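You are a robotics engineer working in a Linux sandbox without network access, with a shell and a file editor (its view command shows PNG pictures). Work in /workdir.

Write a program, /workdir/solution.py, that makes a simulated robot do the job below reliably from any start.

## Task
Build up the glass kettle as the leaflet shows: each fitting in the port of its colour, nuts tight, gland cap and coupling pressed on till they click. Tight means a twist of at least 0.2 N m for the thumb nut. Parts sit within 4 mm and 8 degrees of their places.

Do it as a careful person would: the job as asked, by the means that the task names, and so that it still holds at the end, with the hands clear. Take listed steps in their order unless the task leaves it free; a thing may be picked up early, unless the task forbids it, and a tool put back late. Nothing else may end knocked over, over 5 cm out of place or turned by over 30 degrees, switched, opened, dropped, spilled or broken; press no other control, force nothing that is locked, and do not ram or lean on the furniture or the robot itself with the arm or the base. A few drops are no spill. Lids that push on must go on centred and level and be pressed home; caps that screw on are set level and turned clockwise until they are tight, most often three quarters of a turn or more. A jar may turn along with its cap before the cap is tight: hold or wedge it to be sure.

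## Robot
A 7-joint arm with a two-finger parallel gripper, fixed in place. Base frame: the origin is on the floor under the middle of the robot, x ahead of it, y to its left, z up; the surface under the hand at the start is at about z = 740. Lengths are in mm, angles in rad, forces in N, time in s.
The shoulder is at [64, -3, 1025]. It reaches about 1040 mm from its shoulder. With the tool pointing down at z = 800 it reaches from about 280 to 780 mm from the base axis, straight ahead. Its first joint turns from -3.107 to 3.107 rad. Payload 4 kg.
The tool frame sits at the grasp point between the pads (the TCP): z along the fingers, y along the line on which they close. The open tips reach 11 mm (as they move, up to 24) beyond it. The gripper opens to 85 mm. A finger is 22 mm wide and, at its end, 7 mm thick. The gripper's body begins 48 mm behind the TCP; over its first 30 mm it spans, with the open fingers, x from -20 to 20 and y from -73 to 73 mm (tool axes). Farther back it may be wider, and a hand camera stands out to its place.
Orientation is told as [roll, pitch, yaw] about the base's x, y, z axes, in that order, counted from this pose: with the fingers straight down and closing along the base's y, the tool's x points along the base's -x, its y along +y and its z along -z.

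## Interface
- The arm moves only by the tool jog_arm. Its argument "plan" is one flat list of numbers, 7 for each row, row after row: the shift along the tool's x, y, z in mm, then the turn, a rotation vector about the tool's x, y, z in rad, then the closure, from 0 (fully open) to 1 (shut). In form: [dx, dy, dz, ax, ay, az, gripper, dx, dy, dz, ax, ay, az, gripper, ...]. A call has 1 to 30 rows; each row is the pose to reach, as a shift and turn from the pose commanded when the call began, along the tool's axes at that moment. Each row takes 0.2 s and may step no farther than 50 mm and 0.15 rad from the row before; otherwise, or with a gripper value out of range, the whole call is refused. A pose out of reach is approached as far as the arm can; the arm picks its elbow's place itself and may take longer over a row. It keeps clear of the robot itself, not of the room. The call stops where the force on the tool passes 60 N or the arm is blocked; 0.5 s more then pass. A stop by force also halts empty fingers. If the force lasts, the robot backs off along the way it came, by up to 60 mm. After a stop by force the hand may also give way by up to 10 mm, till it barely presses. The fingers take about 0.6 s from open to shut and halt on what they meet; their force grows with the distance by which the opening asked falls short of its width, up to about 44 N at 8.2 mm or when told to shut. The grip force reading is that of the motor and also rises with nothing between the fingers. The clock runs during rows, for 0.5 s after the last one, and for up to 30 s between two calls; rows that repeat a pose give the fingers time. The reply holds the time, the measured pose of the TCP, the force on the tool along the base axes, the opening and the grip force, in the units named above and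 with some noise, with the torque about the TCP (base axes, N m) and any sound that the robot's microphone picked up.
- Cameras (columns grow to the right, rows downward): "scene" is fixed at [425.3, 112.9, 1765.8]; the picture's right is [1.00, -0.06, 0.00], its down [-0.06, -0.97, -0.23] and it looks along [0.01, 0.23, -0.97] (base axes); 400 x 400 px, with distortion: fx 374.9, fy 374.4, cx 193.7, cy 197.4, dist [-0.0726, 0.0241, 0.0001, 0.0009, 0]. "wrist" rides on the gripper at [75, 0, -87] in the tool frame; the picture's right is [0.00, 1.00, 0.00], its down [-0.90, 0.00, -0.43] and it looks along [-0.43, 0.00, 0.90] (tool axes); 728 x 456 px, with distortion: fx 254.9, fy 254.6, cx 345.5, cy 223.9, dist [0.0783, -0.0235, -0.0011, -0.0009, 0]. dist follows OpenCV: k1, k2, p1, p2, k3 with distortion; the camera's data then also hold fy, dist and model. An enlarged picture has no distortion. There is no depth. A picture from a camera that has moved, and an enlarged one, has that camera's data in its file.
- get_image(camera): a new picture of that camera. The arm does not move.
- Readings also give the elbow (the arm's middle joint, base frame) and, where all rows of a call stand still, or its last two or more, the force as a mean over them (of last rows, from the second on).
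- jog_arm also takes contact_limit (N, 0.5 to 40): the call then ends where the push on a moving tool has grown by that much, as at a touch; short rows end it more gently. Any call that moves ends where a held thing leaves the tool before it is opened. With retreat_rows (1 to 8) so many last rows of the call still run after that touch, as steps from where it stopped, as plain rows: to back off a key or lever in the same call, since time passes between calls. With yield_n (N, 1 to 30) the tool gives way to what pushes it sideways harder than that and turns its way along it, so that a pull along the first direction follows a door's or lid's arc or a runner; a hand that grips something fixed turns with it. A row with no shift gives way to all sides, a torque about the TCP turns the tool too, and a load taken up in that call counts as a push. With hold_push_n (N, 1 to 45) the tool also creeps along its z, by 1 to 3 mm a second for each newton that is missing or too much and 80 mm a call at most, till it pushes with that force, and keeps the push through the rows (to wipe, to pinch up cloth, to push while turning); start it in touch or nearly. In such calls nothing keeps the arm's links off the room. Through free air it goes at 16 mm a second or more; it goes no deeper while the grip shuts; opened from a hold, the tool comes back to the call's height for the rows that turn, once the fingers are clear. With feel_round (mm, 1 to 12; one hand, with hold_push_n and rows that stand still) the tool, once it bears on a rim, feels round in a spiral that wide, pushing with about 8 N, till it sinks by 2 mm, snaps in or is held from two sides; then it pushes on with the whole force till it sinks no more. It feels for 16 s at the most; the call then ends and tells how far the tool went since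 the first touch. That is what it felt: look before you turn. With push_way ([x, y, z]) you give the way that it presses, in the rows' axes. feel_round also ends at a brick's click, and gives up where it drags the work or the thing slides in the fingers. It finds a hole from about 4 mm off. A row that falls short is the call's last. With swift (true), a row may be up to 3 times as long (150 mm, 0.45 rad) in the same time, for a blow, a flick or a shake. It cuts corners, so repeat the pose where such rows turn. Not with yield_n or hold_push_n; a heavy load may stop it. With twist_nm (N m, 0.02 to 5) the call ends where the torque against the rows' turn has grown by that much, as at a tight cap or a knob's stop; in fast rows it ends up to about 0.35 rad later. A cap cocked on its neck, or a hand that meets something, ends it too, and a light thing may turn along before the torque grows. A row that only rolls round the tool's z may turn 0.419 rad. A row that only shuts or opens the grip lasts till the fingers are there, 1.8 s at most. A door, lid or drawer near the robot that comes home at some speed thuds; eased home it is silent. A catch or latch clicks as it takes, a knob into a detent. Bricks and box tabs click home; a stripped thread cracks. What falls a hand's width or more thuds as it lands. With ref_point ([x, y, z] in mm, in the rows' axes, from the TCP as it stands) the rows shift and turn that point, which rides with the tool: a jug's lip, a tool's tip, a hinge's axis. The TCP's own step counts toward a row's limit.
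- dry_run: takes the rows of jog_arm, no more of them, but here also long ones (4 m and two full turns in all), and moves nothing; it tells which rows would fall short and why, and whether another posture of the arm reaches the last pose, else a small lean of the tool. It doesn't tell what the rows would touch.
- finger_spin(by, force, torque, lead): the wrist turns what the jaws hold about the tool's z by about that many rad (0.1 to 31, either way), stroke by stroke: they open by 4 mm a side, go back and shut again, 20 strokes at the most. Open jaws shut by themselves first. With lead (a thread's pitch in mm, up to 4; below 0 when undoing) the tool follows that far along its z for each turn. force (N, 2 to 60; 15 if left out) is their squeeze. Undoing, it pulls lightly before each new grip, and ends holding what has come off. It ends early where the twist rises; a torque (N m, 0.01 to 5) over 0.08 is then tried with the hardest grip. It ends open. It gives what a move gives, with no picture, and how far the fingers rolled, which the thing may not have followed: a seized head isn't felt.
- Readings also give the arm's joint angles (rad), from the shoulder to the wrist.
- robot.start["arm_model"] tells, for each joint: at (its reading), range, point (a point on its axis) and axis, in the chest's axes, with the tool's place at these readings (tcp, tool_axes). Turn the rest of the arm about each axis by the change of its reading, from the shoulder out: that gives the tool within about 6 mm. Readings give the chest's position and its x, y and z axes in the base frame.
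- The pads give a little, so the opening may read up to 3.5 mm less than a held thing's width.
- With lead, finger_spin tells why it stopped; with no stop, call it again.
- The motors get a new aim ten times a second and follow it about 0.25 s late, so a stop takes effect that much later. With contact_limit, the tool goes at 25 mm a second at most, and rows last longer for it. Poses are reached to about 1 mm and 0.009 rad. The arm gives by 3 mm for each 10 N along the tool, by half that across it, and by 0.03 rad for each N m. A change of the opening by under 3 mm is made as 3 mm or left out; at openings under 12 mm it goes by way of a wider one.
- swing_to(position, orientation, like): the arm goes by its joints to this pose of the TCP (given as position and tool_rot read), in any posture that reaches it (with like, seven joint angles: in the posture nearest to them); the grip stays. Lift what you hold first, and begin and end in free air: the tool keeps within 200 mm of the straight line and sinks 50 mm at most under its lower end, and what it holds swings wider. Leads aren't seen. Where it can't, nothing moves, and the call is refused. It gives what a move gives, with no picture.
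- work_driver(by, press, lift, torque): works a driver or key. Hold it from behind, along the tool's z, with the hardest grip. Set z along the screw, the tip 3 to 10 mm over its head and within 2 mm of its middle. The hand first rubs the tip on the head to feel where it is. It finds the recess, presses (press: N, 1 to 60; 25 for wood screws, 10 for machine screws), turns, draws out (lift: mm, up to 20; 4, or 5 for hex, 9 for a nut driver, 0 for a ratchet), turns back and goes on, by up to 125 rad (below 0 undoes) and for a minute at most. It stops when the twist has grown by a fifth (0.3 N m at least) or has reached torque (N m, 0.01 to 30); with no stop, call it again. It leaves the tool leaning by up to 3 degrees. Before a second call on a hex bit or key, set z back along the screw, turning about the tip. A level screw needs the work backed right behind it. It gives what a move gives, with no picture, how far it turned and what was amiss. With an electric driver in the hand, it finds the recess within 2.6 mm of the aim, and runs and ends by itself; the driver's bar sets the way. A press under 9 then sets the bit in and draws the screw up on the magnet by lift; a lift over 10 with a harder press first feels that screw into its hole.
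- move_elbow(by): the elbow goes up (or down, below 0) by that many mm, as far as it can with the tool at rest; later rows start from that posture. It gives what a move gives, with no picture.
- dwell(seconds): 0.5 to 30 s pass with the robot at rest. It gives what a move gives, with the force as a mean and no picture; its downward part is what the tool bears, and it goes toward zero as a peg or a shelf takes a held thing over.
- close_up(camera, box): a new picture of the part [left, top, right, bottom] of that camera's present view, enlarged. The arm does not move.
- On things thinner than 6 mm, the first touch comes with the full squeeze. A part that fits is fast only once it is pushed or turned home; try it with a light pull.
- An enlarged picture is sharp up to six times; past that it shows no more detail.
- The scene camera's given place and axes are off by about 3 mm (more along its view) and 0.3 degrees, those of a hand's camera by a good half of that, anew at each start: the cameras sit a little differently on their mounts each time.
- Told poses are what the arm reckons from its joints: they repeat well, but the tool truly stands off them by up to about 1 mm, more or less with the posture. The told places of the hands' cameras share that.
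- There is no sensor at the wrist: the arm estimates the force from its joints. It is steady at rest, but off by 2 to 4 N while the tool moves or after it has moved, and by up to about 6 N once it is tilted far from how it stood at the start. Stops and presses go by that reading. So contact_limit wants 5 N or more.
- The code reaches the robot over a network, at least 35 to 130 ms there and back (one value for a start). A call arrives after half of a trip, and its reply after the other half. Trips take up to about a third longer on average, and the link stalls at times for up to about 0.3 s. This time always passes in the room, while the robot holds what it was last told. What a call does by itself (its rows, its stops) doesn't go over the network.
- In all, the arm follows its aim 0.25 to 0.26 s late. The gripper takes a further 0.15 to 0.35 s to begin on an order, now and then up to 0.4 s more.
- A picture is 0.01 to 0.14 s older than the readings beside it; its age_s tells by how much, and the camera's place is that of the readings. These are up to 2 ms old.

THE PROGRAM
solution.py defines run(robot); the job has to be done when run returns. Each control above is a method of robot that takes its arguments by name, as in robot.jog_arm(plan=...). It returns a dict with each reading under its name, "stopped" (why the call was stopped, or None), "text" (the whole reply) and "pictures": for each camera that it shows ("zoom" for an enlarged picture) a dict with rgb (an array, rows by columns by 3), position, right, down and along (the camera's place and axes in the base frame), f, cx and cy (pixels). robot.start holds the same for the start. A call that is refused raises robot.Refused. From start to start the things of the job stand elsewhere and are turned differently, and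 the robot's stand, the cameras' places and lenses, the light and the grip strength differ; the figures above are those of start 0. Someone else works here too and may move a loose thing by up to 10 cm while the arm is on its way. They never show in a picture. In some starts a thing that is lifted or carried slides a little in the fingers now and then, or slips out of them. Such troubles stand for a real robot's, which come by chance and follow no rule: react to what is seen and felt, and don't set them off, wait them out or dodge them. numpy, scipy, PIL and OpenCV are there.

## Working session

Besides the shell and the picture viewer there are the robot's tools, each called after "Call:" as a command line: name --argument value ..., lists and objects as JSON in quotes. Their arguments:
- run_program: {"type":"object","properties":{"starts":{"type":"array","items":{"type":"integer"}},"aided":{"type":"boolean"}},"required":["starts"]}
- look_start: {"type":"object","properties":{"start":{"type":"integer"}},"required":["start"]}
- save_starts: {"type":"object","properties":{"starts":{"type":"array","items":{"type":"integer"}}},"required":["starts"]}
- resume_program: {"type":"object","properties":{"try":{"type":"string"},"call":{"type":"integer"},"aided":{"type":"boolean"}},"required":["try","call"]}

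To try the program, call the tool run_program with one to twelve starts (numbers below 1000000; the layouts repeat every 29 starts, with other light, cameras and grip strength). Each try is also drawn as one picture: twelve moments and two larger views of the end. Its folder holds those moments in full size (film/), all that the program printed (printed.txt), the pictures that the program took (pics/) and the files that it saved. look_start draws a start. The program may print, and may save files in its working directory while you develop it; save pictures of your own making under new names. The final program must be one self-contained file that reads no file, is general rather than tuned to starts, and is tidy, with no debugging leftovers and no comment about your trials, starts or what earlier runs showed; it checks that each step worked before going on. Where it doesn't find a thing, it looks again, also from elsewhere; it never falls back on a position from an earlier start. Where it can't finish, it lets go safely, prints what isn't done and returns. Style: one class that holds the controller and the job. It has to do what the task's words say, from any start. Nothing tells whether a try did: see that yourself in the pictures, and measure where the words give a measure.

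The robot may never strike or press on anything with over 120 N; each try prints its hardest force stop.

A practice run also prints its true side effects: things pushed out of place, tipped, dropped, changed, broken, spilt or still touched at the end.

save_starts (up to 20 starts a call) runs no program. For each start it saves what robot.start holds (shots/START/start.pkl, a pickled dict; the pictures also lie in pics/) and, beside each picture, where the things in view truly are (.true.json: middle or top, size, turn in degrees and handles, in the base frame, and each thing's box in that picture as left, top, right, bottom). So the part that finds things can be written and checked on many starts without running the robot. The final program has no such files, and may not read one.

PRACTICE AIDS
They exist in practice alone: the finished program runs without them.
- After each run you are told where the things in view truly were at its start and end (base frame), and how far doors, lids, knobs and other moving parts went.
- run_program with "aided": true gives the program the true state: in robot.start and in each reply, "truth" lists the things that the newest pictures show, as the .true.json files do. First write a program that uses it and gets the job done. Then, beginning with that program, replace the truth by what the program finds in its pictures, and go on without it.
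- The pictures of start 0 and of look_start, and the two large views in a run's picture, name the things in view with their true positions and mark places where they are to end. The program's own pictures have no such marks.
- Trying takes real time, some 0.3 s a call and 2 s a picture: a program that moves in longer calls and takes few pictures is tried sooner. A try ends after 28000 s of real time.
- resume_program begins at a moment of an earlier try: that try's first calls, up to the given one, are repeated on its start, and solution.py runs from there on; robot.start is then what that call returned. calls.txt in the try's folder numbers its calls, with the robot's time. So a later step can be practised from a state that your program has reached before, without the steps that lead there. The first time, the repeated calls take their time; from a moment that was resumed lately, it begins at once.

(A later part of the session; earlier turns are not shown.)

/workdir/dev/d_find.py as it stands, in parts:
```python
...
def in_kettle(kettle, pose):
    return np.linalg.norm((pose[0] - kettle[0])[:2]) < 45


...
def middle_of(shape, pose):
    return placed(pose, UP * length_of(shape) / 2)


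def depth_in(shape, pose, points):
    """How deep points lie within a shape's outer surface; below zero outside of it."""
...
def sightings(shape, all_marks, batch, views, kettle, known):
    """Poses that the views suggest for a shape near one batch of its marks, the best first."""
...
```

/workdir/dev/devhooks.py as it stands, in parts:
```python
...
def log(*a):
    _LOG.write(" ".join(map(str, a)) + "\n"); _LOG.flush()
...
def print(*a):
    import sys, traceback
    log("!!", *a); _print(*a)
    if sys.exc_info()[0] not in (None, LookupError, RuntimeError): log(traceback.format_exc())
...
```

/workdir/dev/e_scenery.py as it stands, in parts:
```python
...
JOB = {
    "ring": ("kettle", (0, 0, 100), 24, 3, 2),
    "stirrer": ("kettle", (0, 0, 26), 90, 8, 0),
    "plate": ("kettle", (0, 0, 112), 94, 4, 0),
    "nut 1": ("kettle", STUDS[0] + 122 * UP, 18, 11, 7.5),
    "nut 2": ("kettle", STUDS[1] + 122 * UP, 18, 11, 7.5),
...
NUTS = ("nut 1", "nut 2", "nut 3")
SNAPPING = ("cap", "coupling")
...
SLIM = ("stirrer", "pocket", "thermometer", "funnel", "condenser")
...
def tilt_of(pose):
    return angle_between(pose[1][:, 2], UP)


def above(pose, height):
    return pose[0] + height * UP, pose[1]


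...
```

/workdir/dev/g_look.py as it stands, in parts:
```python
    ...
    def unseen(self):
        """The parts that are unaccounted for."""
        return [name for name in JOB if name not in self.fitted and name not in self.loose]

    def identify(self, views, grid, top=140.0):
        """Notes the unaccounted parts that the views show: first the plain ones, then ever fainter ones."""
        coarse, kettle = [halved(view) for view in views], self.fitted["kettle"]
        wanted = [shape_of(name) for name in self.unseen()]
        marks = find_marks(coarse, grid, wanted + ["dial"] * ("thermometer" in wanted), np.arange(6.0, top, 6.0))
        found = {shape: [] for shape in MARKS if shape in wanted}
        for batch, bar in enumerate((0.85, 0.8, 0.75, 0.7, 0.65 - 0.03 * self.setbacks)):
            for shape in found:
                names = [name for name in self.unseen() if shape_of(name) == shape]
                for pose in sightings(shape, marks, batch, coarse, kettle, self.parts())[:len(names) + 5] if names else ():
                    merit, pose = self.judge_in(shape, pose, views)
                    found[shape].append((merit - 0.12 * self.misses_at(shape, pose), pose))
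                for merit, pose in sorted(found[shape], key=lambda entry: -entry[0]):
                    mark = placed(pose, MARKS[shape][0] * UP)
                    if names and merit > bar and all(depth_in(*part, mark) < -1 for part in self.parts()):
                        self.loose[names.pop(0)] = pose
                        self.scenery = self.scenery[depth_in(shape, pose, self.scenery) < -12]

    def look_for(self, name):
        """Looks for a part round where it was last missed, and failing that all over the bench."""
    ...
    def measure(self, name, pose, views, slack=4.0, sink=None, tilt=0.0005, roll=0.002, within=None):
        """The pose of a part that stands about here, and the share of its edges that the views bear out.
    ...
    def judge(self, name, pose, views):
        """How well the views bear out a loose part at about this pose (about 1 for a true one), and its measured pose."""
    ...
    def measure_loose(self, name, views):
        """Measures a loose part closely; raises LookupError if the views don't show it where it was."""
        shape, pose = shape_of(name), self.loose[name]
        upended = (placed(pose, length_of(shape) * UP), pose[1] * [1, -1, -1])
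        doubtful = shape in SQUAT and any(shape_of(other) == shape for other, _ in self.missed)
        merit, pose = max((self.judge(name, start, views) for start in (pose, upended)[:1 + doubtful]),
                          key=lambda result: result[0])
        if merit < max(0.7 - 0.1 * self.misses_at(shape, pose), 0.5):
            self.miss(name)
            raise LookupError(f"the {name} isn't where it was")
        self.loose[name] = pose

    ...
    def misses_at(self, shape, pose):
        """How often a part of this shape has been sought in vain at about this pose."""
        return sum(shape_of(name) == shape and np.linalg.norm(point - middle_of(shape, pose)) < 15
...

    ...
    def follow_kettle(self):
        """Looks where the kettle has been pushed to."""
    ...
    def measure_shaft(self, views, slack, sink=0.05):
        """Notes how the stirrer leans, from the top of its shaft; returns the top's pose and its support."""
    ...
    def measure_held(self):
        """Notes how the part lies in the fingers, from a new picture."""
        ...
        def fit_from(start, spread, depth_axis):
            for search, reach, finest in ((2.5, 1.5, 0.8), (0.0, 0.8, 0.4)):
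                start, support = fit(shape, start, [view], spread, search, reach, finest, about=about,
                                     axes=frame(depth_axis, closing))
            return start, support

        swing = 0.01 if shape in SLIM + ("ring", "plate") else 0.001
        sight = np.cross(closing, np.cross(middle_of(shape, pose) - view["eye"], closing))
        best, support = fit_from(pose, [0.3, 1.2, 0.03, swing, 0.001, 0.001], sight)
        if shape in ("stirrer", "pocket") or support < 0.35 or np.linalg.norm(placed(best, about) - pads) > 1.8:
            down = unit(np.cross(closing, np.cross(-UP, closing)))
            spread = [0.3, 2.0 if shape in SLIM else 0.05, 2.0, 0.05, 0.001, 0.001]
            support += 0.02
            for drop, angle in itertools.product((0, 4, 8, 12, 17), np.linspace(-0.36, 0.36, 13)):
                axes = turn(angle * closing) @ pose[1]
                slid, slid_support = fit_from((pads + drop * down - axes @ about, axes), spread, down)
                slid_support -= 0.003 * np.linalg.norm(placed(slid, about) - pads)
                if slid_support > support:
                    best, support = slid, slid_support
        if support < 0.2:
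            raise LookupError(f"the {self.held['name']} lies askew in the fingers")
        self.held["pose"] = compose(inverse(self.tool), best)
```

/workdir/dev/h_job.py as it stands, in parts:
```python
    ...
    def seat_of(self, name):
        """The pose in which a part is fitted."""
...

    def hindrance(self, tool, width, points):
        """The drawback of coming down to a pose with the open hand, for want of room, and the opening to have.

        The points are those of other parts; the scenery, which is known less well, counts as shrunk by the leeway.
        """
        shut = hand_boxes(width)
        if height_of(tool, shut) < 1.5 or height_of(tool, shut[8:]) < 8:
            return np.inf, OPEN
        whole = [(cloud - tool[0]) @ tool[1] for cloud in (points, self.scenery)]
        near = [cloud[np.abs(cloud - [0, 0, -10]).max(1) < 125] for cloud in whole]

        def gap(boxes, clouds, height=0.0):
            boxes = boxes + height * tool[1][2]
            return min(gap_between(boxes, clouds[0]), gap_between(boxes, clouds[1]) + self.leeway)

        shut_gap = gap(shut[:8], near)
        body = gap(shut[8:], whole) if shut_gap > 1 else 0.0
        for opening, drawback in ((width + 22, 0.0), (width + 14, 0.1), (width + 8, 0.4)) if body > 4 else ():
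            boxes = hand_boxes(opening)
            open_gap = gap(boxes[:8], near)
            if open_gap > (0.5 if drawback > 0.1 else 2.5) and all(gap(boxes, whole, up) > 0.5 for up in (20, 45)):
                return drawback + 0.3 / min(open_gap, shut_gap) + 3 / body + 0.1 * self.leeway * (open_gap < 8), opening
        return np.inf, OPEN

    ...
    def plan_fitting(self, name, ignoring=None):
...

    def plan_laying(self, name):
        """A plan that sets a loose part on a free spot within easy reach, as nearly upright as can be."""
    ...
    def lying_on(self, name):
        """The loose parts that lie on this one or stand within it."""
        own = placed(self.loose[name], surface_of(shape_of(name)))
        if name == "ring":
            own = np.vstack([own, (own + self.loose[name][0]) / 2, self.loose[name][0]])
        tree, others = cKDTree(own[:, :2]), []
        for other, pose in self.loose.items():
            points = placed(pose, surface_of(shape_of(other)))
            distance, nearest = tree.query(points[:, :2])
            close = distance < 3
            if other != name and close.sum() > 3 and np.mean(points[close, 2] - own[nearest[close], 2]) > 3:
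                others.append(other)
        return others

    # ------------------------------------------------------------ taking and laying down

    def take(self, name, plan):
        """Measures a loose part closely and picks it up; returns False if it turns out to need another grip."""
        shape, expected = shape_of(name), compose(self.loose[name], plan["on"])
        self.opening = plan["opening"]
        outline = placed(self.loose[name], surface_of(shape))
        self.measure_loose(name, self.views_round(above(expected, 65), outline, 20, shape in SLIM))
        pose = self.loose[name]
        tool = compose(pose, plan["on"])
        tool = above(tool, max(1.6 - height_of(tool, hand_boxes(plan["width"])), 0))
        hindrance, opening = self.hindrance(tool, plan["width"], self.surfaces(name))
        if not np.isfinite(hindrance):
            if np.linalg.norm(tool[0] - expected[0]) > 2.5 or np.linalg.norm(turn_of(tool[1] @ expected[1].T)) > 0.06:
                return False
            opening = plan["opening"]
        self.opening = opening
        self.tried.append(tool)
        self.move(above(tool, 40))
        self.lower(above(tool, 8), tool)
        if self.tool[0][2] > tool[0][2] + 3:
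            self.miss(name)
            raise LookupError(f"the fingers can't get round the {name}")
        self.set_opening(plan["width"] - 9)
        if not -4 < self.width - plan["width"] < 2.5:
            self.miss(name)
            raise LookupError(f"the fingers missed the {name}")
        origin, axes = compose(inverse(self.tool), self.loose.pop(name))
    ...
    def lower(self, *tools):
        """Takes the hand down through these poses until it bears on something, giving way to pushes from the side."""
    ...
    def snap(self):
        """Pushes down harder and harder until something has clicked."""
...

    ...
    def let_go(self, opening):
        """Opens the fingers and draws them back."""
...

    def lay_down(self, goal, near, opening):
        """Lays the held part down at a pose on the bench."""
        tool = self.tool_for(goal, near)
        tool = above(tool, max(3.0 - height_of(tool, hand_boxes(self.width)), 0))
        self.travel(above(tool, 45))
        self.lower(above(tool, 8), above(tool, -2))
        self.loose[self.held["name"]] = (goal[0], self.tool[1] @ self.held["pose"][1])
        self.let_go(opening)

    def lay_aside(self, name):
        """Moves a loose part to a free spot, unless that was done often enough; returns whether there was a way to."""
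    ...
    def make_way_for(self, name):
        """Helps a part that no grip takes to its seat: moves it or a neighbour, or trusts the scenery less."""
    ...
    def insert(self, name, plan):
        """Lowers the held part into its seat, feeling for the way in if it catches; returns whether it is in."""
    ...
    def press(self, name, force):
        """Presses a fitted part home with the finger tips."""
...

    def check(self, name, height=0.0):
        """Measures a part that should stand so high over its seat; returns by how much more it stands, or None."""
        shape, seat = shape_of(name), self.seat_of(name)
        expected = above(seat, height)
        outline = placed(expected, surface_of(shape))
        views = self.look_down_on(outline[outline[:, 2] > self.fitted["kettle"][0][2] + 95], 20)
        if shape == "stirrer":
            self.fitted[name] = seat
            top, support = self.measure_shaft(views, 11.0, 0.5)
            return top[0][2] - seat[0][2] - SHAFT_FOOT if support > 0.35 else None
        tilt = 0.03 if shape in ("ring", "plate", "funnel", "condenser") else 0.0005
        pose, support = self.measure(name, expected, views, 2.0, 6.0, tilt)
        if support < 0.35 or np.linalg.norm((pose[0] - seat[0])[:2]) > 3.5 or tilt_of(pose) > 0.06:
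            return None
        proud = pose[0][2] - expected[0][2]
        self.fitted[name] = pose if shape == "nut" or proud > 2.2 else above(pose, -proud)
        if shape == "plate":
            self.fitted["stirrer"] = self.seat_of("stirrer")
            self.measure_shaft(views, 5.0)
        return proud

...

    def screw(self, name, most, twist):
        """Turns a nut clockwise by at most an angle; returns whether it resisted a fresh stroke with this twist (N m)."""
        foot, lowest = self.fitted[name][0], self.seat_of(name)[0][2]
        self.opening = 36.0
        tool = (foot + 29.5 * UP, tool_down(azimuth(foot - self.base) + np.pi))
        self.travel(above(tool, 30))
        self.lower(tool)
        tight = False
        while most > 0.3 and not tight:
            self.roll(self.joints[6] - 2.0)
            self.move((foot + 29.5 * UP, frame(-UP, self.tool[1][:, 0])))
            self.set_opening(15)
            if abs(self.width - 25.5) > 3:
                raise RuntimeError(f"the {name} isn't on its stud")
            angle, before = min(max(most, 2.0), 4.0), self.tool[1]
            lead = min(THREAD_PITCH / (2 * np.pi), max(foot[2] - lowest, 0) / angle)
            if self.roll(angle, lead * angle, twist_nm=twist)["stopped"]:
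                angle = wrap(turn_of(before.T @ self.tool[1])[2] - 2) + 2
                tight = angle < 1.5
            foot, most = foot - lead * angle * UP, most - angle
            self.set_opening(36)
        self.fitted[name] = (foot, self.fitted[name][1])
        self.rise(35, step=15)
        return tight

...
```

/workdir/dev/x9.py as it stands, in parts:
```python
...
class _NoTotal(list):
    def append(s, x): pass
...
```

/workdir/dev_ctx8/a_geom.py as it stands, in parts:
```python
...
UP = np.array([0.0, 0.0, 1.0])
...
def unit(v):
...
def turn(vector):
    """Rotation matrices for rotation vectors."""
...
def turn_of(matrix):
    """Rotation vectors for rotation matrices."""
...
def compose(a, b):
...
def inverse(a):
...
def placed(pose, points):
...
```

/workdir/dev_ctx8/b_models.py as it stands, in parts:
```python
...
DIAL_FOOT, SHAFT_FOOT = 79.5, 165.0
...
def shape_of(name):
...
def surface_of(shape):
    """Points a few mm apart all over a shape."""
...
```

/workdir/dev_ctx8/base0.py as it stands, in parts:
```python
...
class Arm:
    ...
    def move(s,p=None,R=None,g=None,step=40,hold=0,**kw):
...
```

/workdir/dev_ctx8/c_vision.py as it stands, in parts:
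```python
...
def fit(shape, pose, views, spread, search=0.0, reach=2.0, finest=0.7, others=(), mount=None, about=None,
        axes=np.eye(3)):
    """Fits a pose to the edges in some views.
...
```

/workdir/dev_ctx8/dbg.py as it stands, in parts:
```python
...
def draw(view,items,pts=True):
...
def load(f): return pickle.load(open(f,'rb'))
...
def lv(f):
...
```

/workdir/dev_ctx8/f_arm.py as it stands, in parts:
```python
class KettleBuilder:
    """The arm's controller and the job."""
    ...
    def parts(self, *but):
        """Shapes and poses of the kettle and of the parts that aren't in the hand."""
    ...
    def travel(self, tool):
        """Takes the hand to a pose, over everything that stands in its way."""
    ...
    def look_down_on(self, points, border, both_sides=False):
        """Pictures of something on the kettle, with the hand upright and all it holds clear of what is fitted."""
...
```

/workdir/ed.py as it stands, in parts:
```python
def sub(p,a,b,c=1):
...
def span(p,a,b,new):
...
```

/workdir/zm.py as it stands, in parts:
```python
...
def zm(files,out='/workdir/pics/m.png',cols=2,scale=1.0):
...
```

View /workdir/pics/m.png

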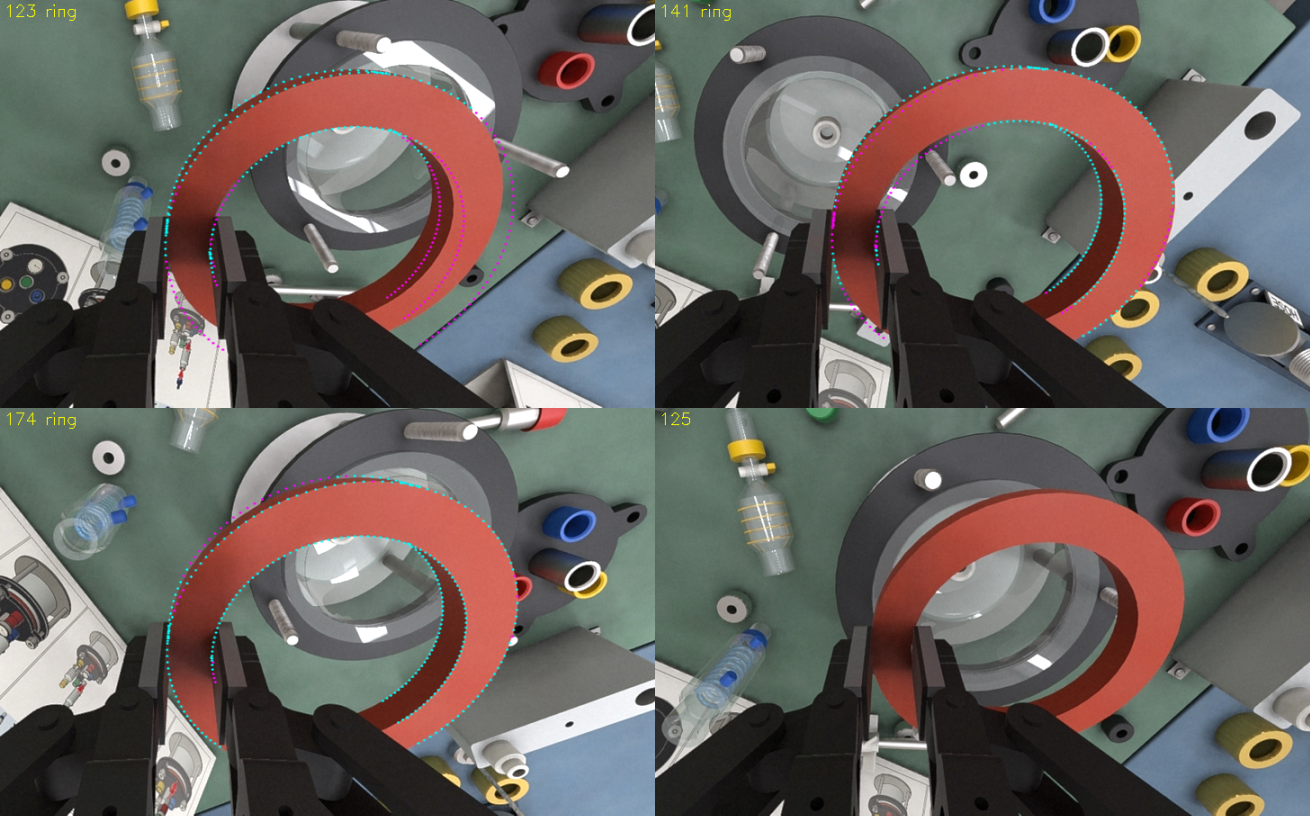

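```bash
cd /workdir && W=170 ./B 032_start149 5 2;  W=170 ./S 032_start149 "!! Try" "state.*cap" | head -24; echo -----; W=170 ./B 032_start152 11 1; W=170 ./S 032_start152 "!! Try" "state.*stirrer" | head; cat dev/t27.py
```

```text
 #584 t949 j 5 p [652.0,213.8,874.4] f [1.5,-2.0,-0.3] w 40.7 0.0 
 #586 t951 j 7 p [639.9,345.6,976.7] f [2.5,-2.9,0.6] w 40.7 0.1 
 #588 t953 j 7 p [670.7,281.6,835.0] f [1.2,-2.7,-0.8] w 40.7 0.0 
MEASURE 589 condenser d [-8.5 -0.02 8.6 ] tilt 2.4 ta 88.2 sup 0.04 
JUDGE condenser [585,587,589] [659. 286. 767.] tilt 88 merit 0.07
!! Trying again: the condenser isn't where it was.
--
 #593 t962 swing 0 p [696.3,212.4,940.6] f [-0.5,-0.2,-0.6] w 48.9 0.1 
 #594 t963 j 3 p [695.9,211.2,870.8] f [-0.5,-1.2,1.0] w 48.9 0.1 
 #596 t965 j 5 p [706.7,281.8,830.4] f [1.6,-0.3,0.1] w 48.9 0.0 
MEASURE 597 cap d [-1.86 -1.26 0.86] tilt 0.0 ta 0.0 sup 0.01 
JUDGE cap [595,597] [704. 280. 748.] tilt 0 merit 0.01
!! Trying again: the cap isn't where it was.
!! Trying again: the condenser isn't where it was.
PLAN cap cost 1.30 on [ 0. 0. 25.53] lean 0 pickz -1.00 open 48 rel 48 short 0 cpu 0.7 
MEASURE 597 cap d [-1.86 -1.26 0.86] tilt 0.0 rel [122.72 96.08 1.02] tiltabs 0.0 support 0.01 
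JUDGE cap [595,597] [704. 280. 748.] tilt 0 merit 0.01
!! Trying again: the cap isn't where it was.
LYING ON cap ['condenser']
PLAN condenser cost 3.03 on [ -4.1 -15.02 65. ] lean 90 pickz -0.97 open 40 rel 54 short 0 cpu 0.7 
MEASURE 633 condenser d [-0.67 0.96 0.12] tilt 0.1 rel [182.22 158.87 16.09] tiltabs 90.3 support 0.61 
JUDGE condenser [627,631,633] [764. 338. 756.] tilt 90 merit 1.14
PLAN cap cost 2.61 on [-9.59 -2.57 28.27] lean 45 pickz -0.71 open 48 rel 48 short 0 cpu 0.3 
MEASURE 651 cap d [-0.36 1.66 0.81] tilt 0.0 rel [160.58 195.35 0.39] tiltabs 0.0 support 0.77 
JUDGE cap [649,651] [802. 322. 747.] tilt 0 merit 1.43
MEASURE 651 cap d [-0.38 1.72 -0.15] tilt 0.4 rel [160.53 195.38 13.43] tiltabs 179.6 support 0.50 
JUDGE cap [649,651] [802. 322. 746.] tilt 180 merit 1.13
HELD 664 cap [0.31 0.15 0.19] [-0.01 -0.01 0.01] support 0.66 cpu 0.1 was 
MEASURE 666 gland d [0.38 1.4 0.4 ] tilt 0.0 rel [ -0.6 1.35 134.9 ] tiltabs 0.0 support 0.73 
INSERT cap True [0.41 0.85 1.96]
SNAP True [-4. -1.1 25.1]
MEASURE 682 cap d [-0.06 0.8 0.56] tilt 0.0 rel [ -0.49 0.61 172.06] tiltabs 0.0 support 0.65 
CHECK cap 0.56
== state 682 cap
-----
 #141 t174 j 3 p [372.9,373.0,875.1] f [3.3,-0.8,3.2] w 32.0 0.1 
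 #143 t176 j 2 p [373.3,373.1,946.6] f [2.5,0.3,2.0] w 32.0 0.0 
 #144 t178 swing 0 p [439.0,497.1,944.6] f [0.0,0.7,2.5] w 32.0 0.0 
 #145 t180 j 3 p [438.9,497.1,876.0] f [2.0,1.5,0.6] w 32.0 0.1 
 #147 t181 j 5 p [405.4,435.5,835.4] f [2.0,-1.7,2.3] w 32.0 0.1 
MEASURE 148 stirrer d [ 0.79 -1.11 1.3 ] tilt 1.5 ta 95.5 sup 0.37 
JUDGE stirrer [142,146,148] [419. 423. 758.] tilt 95 merit 0.87
 #149 t183 j 1 p [408.1,434.1,814.9] f [1.0,-0.4,3.8] w 32.0 0.1 
 #150 t184 j 7 CL p [406.6,434.0,782.0] f [0.7,1.3,3.5] w 32.0 0.1 
 #151 t186 j 3 CL p [407.1,434.7,775.2] f [2.1,0.4,3.6] w 32.0 0.5 
 #152 t187 j 1 p [407.4,435.8,777.3] f [2.2,1.6,7.1] w 0.0 45.7 
!! Trying again: the fingers missed the stirrer.
!! Trying again: the fingers missed the stirrer.
PLAN stirrer cost 2.02 on [ -1.9 -12.41 107.27] lean 60 pickz -0.80 open 32 rel 24 short 0 cpu 5.8 
MEASURE 186 stirrer d [ 0.33 -0.74 0.41] tilt 0.4 rel [-80.93 151.95 27.79] tiltabs 96.8 support 0.56 
JUDGE stirrer [182,184,186] [474. 428. 757.] tilt 97 merit 1.04
MEASURE 199 kettle d [-0.95 -0.19 0.19] tilt 0.0 rel [-0.55 -0.8 0.2 ] tiltabs 0.0 support 0.43 
HELD 206 stirrer [ 0.68 -0.19 0.42] [ 0. -1.83 -0.01] support 0.61 cpu 3.9 was 
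INSERT stirrer True [-0.13 -0.63 1.05]
MEASURE 221 shaft d [-0.63 -0.39 0.42] tilt 0.0 rel [ -0.18 -0.72 191.42] tiltabs 0.0 support 0.50 
CHECK stirrer 0.42
== state 221 stirrer
exec(open('/workdir/dev/dbg.py').read())
import re
def cases(shapes,runs=('026','028','029')):
    out=[]
    for f in sorted(sum((glob.glob(f'/workdir/runs/{r}_start*/log.txt') for r in runs),[])):
        run=f[:-8]
        for l in open(f):
            m=re.match(r'HELD (\d+) (\w+)( \d)? \[(.*?)\] \[(.*?)\] support (\S+) cpu \S+ ERR \[(.*?)\] (\S+) was ERR \[(.*?)\] (\S+)',l)
            if m and m[2] in shapes:
                n=int(m[1]); shape,pose,_=load(f'{run}/fit{n:03d}_{m[2]}.pkl'); v=lv(f'{run}/v{n:03d}.pkl')
                A=lambda s:np.array([float(x) for x in s.split()])
                true=middle_of(shape,pose)-A(m[7]); tilt=np.degrees(tilt_of(pose))-float(m[8])
                h=compose(inverse(v['tool']),pose); R0=turn(np.radians(A(m[5]))).T@h[1]
                g=placed(inverse(h),UP*16+A(m[4])); was=compose(v['tool'],(UP*16-R0@g,R0))
                out.append(dict(tag=run[-2:]+'#%d'%n,shape=shape,pose=pose,was=was,view=v,true=true,tilt=tilt,run=run,n=n))
    return out
def err(c,pose):
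    e=(middle_of(c['shape'],pose)-c['true'])@c['view']['tool'][1]
    return '%5.1f %5.1f %5.1f %4.0f'%(*e,np.degrees(tilt_of(pose))-c['tilt'])
if __name__=='__main__':
  for c in cases(sys.argv[1:]):
    v,shape,pose=c['view'],c['shape'],c['was']; tool=v['tool']
    pads=placed(tool,UP*(finger_reach(v['width'])-8)); about=placed(inverse(pose),pads); closing=tool[1][:,1]
    res=[]
    for angle in np.arange(-0.36,0.37,0.06):
        axes=turn(angle*closing)@pose[1]; p=(pads-axes@about,axes)
        for search,reach,finest in ((2.5,1.5,.8),(0,.8,.4)):
            p,s=fit(shape,p,[v],[0.3,2.0,2.0,0.05,.001,.001],search,reach,finest,about=about,axes=frame(pose[1][:,2],closing))
        res.append((s,angle,p))
    s,a,p=max(res,key=lambda r:r[0])
    print(c['tag'],shape[:4],'was',err(c,pose),'| old',err(c,c['pose']),'| new',err(c,p),'sup %.2f a %.2f'%(s,a))
```

```bash
cd /workdir && ls shots/0 shots/0/pics; python3 - <<'E'
import json,glob
for f in glob.glob('shots/0/pics/*scene*.true.json'):
    d=json.load(open(f)); 
    T=d if isinstance(d,list) else d.get('things',d)
    print(type(d), list(d)[:10] if isinstance(d,dict) else '')
    for t in T:
        if isinstance(t,dict) and any(k in t.get('name','') for k in ('funnel','condenser','plate','leaflet')): print(t)
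E
ls runs/006_start0/ | head -60; cat zm.py
```

```text
shots/0:
pics
start.pkl

shots/0/pics:
000_scene.json
000_scene.png
000_scene.true.json
000_wrist.json
000_wrist.png
000_wrist.true.json
<class 'dict'> ['time_s', 'things']
{'name': 'head plate', 'centre': [232.0, 379.0, 762.0], 'size': [147.0, 144.0, 44.0], 'yaw': 129.0, 'tilt': 0, 'foot_top_z': [740.0, 784.0], 'box': [99, 171, 150, 214]}
{'name': 'dropping funnel', 'centre': [671.0, 237.0, 757.0], 'size': [34.0, 34.0, 129.0], 'yaw': -165.0, 'tilt': 87, 'foot_top_z': [737.0, 777.0], 'box': [270, 210, 291, 258]}
{'name': 'funnel stopper', 'centre': [496.0, 98.0, 779.0], 'size': [22.0, 22.0, 30.0], 'yaw': -45.0, 'tilt': 0, 'foot_top_z': [764.0, 794.0], 'box': [218, 287, 226, 296]}
{'name': 'coil condenser', 'centre': [595.0, 101.0, 803.0], 'size': [32.0, 39.0, 126.0], 'yaw': -172.0, 'tilt': 0, 'foot_top_z': [740.0, 866.0], 'box': [255, 279, 272, 295]}
calls.txt
film
film.png
log.txt
printed.txt
solution.py
z001_kettle.pkl
z002_bush.pkl
z003_kettle_side.pkl
z004_plate.pkl
z005_plate_side.pkl
z006_stirrer.pkl
z007_paddle.pkl
z008_pocket.pkl
z009_thermo.pkl
z010_funnel.pkl
z011_cond_side.pkl
z012_cond_top.pkl
z013_nozzle_side.pkl
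z014_stopper_side.pkl
z015_nut_side.pkl
z016_gland_side.pkl
z017_cap_side.pkl
z018_gland_top.pkl
z019_cap_top.pkl
z020_nut_top.pkl
z021_leaflet.pkl
z022_leaf.pkl
z023_leaf.pkl
z024_leaf.pkl
z025_leaf.pkl
z026_leaf.pkl
z027_leaf.pkl
import sys,pickle,numpy as np,cv2
def zm(files,out='/workdir/pics/m.png',cols=2,scale=1.0):
    ims=[]
    for f in files:
        z=pickle.load(open(f,'rb')) if isinstance(f,str) else dict(rgb=f)
        im=np.ascontiguousarray(z['rgb'][...,::-1])
        if scale!=1: im=cv2.resize(im,None,fx=scale,fy=scale,interpolation=cv2.INTER_AREA if scale<1 else cv2.INTER_CUBIC)
        if isinstance(f,str): cv2.putText(im,f.split('/')[-1][:-4],(4,14),0,.5,(0,255,255),1)
        ims.append(im)
    w=max(i.shape[1] for i in ims);h=max(i.shape[0] for i in ims);rows=(len(ims)+cols-1)//cols
    W=np.zeros((h*rows,w*min(cols,len(ims)),3),np.uint8)
    for k,im in enumerate(ims): W[(k//cols)*h:(k//cols)*h+im.shape[0],(k%cols)*w:(k%cols)*w+im.shape[1]]=im
    cv2.imwrite(out,W)
if __name__=='__main__': zm(sys.argv[4:],sys.argv[1],int(sys.argv[2]),float(sys.argv[3]))
```

```bash
cd /workdir && python3 zm.py pics/m.png 2 1.0 runs/006_start0/z02[4-7]_leaf.pkl
```

```text
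(no output)
```

View /workdir/pics/m.png

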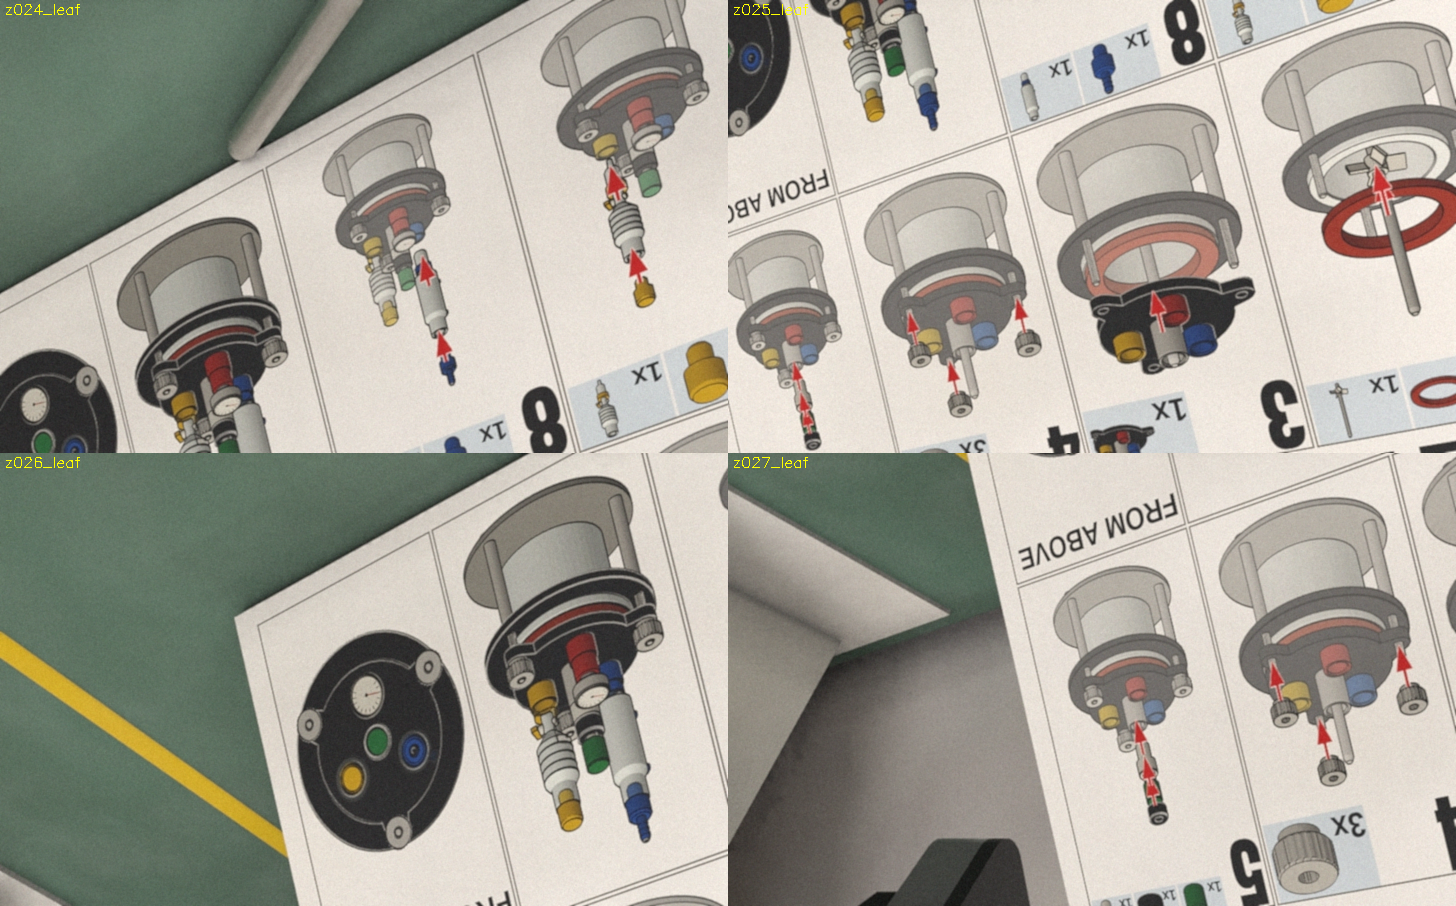

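```bash
cd /workdir && rm -rf dev_ctx9 && cp -r dev dev_ctx9 && cat ed.py && python3 - <<'E'
from ed import *
span('h','    def check(self, name, height=0.0):','    def screw(self, name','''    def check(self, name, highest=12.0):
        """Measures a part that should stand in its seat or up to so far over it; returns how far it does, or None."""
        shape, seat = shape_of(name), self.seat_of(name)
        outline = np.vstack([placed(pose, surface_of(shape)) for pose in (seat, above(seat, highest - 8))])
        views = self.look_down_on(outline[outline[:, 2] > self.fitted["kettle"][0][2] + 95], 20)
        if shape == "stirrer":
            self.fitted[name] = seat
            top, support = self.measure_shaft(views, 11.0, 0.5)
            return top[0][2] - seat[0][2] - SHAFT_FOOT if support > 0.35 else None
        tilt = 0.03 if shape in ("ring", "plate", "funnel", "condenser") else 0.0005
        pose, support = max((self.measure(name, above(seat, height), views, 2.0, 2.5, tilt, 0.02)
                             for height in np.arange(0, highest + 1, 4)), key=lambda result: result[1])
        if support < 0.35 or np.linalg.norm((pose[0] - seat[0])[:2]) > 3.5 or tilt_of(pose) > 0.06:
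            return None
        proud = pose[0][2] - seat[0][2]
        self.fitted[name] = pose if shape == "nut" or proud > 2.2 else above(pose, -proud)
        if shape == "plate":
            self.fitted["stirrer"] = self.seat_of("stirrer")
            self.measure_shaft(views, 5.0)
        return proud

    def settle(self, name, proud):
        """Presses a part that stands proud of its seat home; raises LookupError if it doesn't sit after that."""
        safe, rest = JOB[name][3:]
        for force in () if name in ("ring", "stirrer", "plate") + NUTS else (22.0, 42.0):
            if proud is not None and proud < safe + 3 and (proud > 2.2 or name in SNAPPING and not self.clicked):
                self.press(name, force)
                proud = self.check(name)
        if proud is None or abs(proud - rest * (name in NUTS)) > 3:
            raise LookupError(f"the {name} doesn't sit in its place")

    def fell_into_seat(self, name):
        """Whether a part that was lost over its seat has come to sit in it."""
        if not any(other == name and np.linalg.norm((point - self.seat_of(name)[0])[:2]) < 70
                   for other, point in self.missed[-1:]):
            return False
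        proud = self.check(name, min(JOB[name][2], 32))
        if proud is None:
            self.fitted.pop(name, None)
            return False
        self.settle(name, proud)
        return True

    def fit_part(self, name):
        """Makes one attempt to get a part into its seat, or clears the way for one; returns whether the part sits."""
        if name not in self.loose:
            if self.fell_into_seat(name):
                return True
            self.look_for(name)
        if any(self.lay_aside(other) for other in self.lying_on(name)):
            return False
        plan = self.plan_fitting(name)
        if not plan:
            self.make_way_for(name)
            return False
        if any(self.lay_aside(other) for other in self.hemmed_in_by(name)) or not self.take(name, plan):
            return False
        if not (self.insert(name, plan) or self.insert(name, plan)):
            raise LookupError(f"the {name} doesn't go in")
        if name in SNAPPING:
            self.snap()
        self.fitted[name] = compose(self.tool, self.held["pose"])
        self.let_go(plan["release"])
        proud = self.check(name)
        if proud is None:
            self.follow_kettle()
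            proud = self.check(name)
        self.settle(name, proud)
        return True

''')
sub('h','''        return others

    # ------------------------------------------------------------ taking''','''        return others

    def hemmed_in_by(self, name):
        """The loose parts beside the kettle that no grip would reach any more once this one is fitted."""
        pose, self.loose[name] = self.loose[name], self.seat_of(name)
        others = [other for other, at in self.loose.items() if other != name
                  and np.linalg.norm((middle_of(shape_of(other), at) - self.fitted["kettle"][0])[:2]) < 160
                  and not self.plan_laying(other)]
        self.loose[name] = pose
        return others

    # ------------------------------------------------------------ taking''')
sub('h','''        self.tried.append(tool)
        self.move(above(tool, 40))''','''        self.tried.append(tool)
        self.clicked = False
        self.move(above(tool, 40))''')
sub('h','''(width + 8, 0.4)) if body > 4 else ():''','''(width + 8, 0.4)) if body > 4 - self.leeway / 6 else ():''')
sub('h','''        self.travel(above(tool, 45))
        self.lower(above(tool, 8), above(tool, -2))''','''        self.travel(above(tool, 45 + 50 * in_kettle(self.fitted["kettle"], goal)))
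        self.lower(above(tool, 8), above(tool, -2))''')
sub('g','''            for shape in found:
                names = [name for name in self.unseen() if shape_of(name) == shape]
                for pose in sightings(shape, marks, batch, coarse, kettle, self.parts())[:len(names) + 5] if names else ():
''','''            for shape in found:
                names = [name for name in self.unseen() if shape_of(name) == shape]
                known = self.parts("stirrer" if "stirrer" in self.fitted and shape in ("plate", "gland", "cap") else None)
                for pose in sightings(shape, marks, batch, coarse, kettle, known)[:len(names) + 5] if names else ():
''')
sub('g','''all(depth_in(*part, mark) < -1 for part in self.parts()):
                        self.loose[names.pop(0)] = pose
''','''all(depth_in(*part, mark) < -1 for part in known):
                        self.loose[names.pop(0)] = pose
                        known.append((shape, pose))
''')
sub('g','''        if merit < max(0.7 - 0.1 * self.misses_at(shape, pose), 0.5):
''','''        merit = min(merit, self.judge(name, pose, views[-1:])[0] + 0.25)
        if merit < max(0.7 - 0.1 * self.misses_at(shape, pose), 0.5):
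''')
sub('g','''or support < 0.35 or np.linalg.norm(placed(best''','''or support < 0.5 or np.linalg.norm(placed(best''')
E
cat dev/t29.py; grep -h "^HELD" runs/03[02]_*/log.txt | sed -E 's/^HELD [0-9]+ ([a-z]+).*support ([0-9.]+).*/\1 \2/' | python3 -c "
import sys,collections,numpy as np
d=collections.defaultdict(list)
for l in sys.stdin: a,b=l.split(); d[a].append(float(b))
for a,v in d.items(): print(a,len(v),np.percentile(v,[0,10,50,100]).round(2))"
```

```text
def sub(p,a,b,c=1):
    p=p if '/' in p or p.endswith('.py') else __import__('glob').glob('/workdir/dev/%s_*.py'%p)[0]
    s=open(p).read(); assert s.count(a)>=1,(p,a); assert c==0 or s.count(a)==c,(p,a,s.count(a)); open(p,'w').write(s.replace(a,b))
def span(p,a,b,new):
    p=p if '/' in p or p.endswith('.py') else __import__('glob').glob('/workdir/dev/%s_*.py'%p)[0]
    s=open(p).read(); assert s.count(a)==1,(p,a,s.count(a)); i=s.index(a); j=s.index(b,i+1) if b else len(s); open(p,'w').write(s[:i]+new+s[j:])
# offline look_for: t29.py RUN name n1 n2 ... (uses the last state saved before n1)
exec(open('/workdir/dev/dbg.py').read())
src=''.join(open(f).read() for f in sorted(glob.glob('/workdir/dev/[a-h]_*.py'))); exec(src)
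run,name=sys.argv[1],sys.argv[2].replace('_',' '); ns=[int(a) for a in sys.argv[3:]]; shape=shape_of(name)
st=[f for f in sorted(glob.glob(f'runs/{run}/state_*.pkl')) if int(f.split('state_')[1].split('_')[0])<ns[0]][-1]
k=KettleBuilder.__new__(KettleBuilder); k.__dict__.update(load(st)[1])
k.loose.pop(name,None); k.setbacks=1; k.tried=[(np.zeros(3),np.eye(3))]
views=[lv(f'runs/{run}/v{n:03d}.pkl') for n in ns]
c=np.mean([v['eye'] for v in views],0)*[1,1,0]+TABLE_Z*UP; t=time.time(); J=k.judge_in
def j(*a):
    r=J(*a)
    if shape_of(a[0])==shape: print('  judged',round(r[0],2),middle_of(shape,r[1]).round(),round(np.degrees(tilt_of(r[1]))))
    return r
k.judge_in=j
k.identify(views,grid_round(c,np.eye(3),190,190,2.5),185.0); p=k.loose.get(name)
print(run,'kettle',k.fitted['kettle'][0].round(),p and (middle_of(shape,p).round(),np.degrees(tilt_of(p))),time.time()-t)
if p:
    for k.leeway in (0.,3.,6.):
        pl=k.plan_fitting(name); print(pl and {a:pl[a] for a in ('cost','opening','release')})
        if pl: break
    zm([crop(v,shape,p) for v in views],cols=4,out='pics/m.png')
ring 18 [0.43 0.67 0.77 0.8 ]
stirrer 15 [0.5  0.52 0.63 0.75]
plate 15 [0.59 0.6  0.65 0.72]
nut 39 [0.54 0.66 0.82 0.93]
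gland 12 [0.37 0.38 0.45 0.51]
cap 11 [0.66 0.66 0.74 0.77]
coupling 11 [0.4  0.45 0.48 0.55]
pocket 11 [0.43 0.46 0.57 0.68]
thermometer 11 [0.49 0.56 0.65 0.75]
funnel 13 [0.39 0.46 0.56 0.7 ]
stopper 11 [0.51 0.59 0.6  0.67]
condenser 11 [0.4  0.41 0.46 0.48]
nozzle 11 [0.54 0.58 0.59 0.66]
```

```bash
cd /workdir && cat > dev/t32.py <<'E'
# offline measure_held on logged cases: t32.py RUNGLOB shapes...
exec(open('/workdir/dev/dbg.py').read())
src=''.join(open(f).read() for f in sorted(glob.glob('/workdir/dev/[a-h]_*.py'))); exec(src)
import re
A=lambda s:np.array([float(x) for x in s.split()]); ims=[]
for f in sorted(glob.glob(f'/workdir/runs/{sys.argv[1]}/log.txt')):
    run=f[:-8]
    for l in open(f):
        m=re.match(r'HELD (\d+) (\w+)( \d)? \[(.*?)\] \[(.*?)\] support (\S+)',l)
        if m and m[2] in sys.argv[2:]:
            n=int(m[1]); shape,pose,_=load(f'{run}/fit{n:03d}_{m[2]}.pkl'); v=lv(f'{run}/v{n:03d}.pkl')
            h=compose(inverse(v['tool']),pose); R0=turn(np.radians(A(m[5]))).T@h[1]
            g=placed(inverse(h),UP*16+A(m[4])); was=(UP*16-R0@g,R0)
            k=KettleBuilder.__new__(KettleBuilder); k.tool=v['tool']; k.width=v['width']; k.held={'name':shape,'pose':was}; k.picture=lambda *a,**kw:v
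            t=time.time(); k.measure_held(); p=k.held['pose']; P=compose(k.tool,p)
            sup=fit(shape,P,[v],[1e-3]*3+[1e-5]*3,0,.4,.4)[1]
            print(run[-3:],n,shape,'old',A(m[4]),A(m[5]),m[6],'| new',(placed(p,g)-UP*16).round(1),np.degrees(turn_of(p[1]@R0.T)).round(1),'%.2f t%.0f'%(sup,time.time()-t)); ims.append(draw(v,[(shape,P)]))
zm(ims[:4],cols=2,scale=.9)
E
OMP_NUM_THREADS=1 python3 dev/t32.py 032_start147 ring condenser coupling gland
```

```text
147 123 ring old [-0.37 -1.27 -0.26] [ 0.01 -4.6   0.03] 0.43 | new [-0.4 -1.2  5.7] [0.3 1.6 0.5] 0.77 t4
147 141 ring old [0.14 0.97 0.05] [-0.27 -0.85 -0.08] 0.53 | new [0.1 1.  0.1] [-0.3 -0.9 -0.1] 0.53 t0
147 174 ring old [-0.04 -1.13 -0.1 ] [-0.25 -0.18 -0.11] 0.80 | new [-0.  -1.1 -0.1] [-0.3 -0.2 -0.1] 0.80 t0
147 693 gland old [0.14 0.29 0.08] [0.04 0.04 0.  ] 0.42 | new [0.  0.3 0.3] [ 0.   1.4 -0. ] 0.50 t4
147 754 coupling old [0.11 0.06 0.08] [ 0.01 -0.01 -0.  ] 0.53 | new [0.1 0.1 0.1] [ 0. -0. -0.] 0.53 t0
147 1003 condenser old [-1.07 -0.57 -0.5 ] [0.12 0.15 0.  ] 0.47 | new [-1.1 -0.6 -0.5] [0.1 0.1 0. ] 0.47 t4
```

```bash
cd /workdir && python3 - <<'E'
from ed import *
span('g','        if shape in ("stirrer", "pocket") or support < 0.5','        if support < 0.2:','''        down = unit(np.cross(closing, np.cross(-UP, closing)))
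        spread = [0.3, 2.0 if shape in SLIM else 0.05, 2.0, 0.05, 0.001, 0.001]
        for drop, angle in itertools.product((0, 4, 8, 12, 17), np.linspace(-0.36, 0.36, 13)):
            axes = turn(angle * closing) @ pose[1]
            slid, slid_support = fit_from((pads + drop * down - axes @ about, axes), spread, down)
            slid_support -= 0.02 + 0.003 * np.linalg.norm(placed(slid, about) - pads)
            if slid_support > support:
                best, support = slid, slid_support
''')
E
S="ring stirrer plate nut gland cap coupling pocket thermometer funnel stopper condenser nozzle"
(OMP_NUM_THREADS=1 python3 dev/t32.py '030_*' $S > /tmp/h1.txt 2>&1 &) ; OMP_NUM_THREADS=1 timeout 570 python3 dev/t32.py '032_*' $S > /tmp/h2.txt 2>&1; wc -l /tmp/h?.txt
```

```text
   88 /tmp/h1.txt
  101 /tmp/h2.txt
  189 total
```

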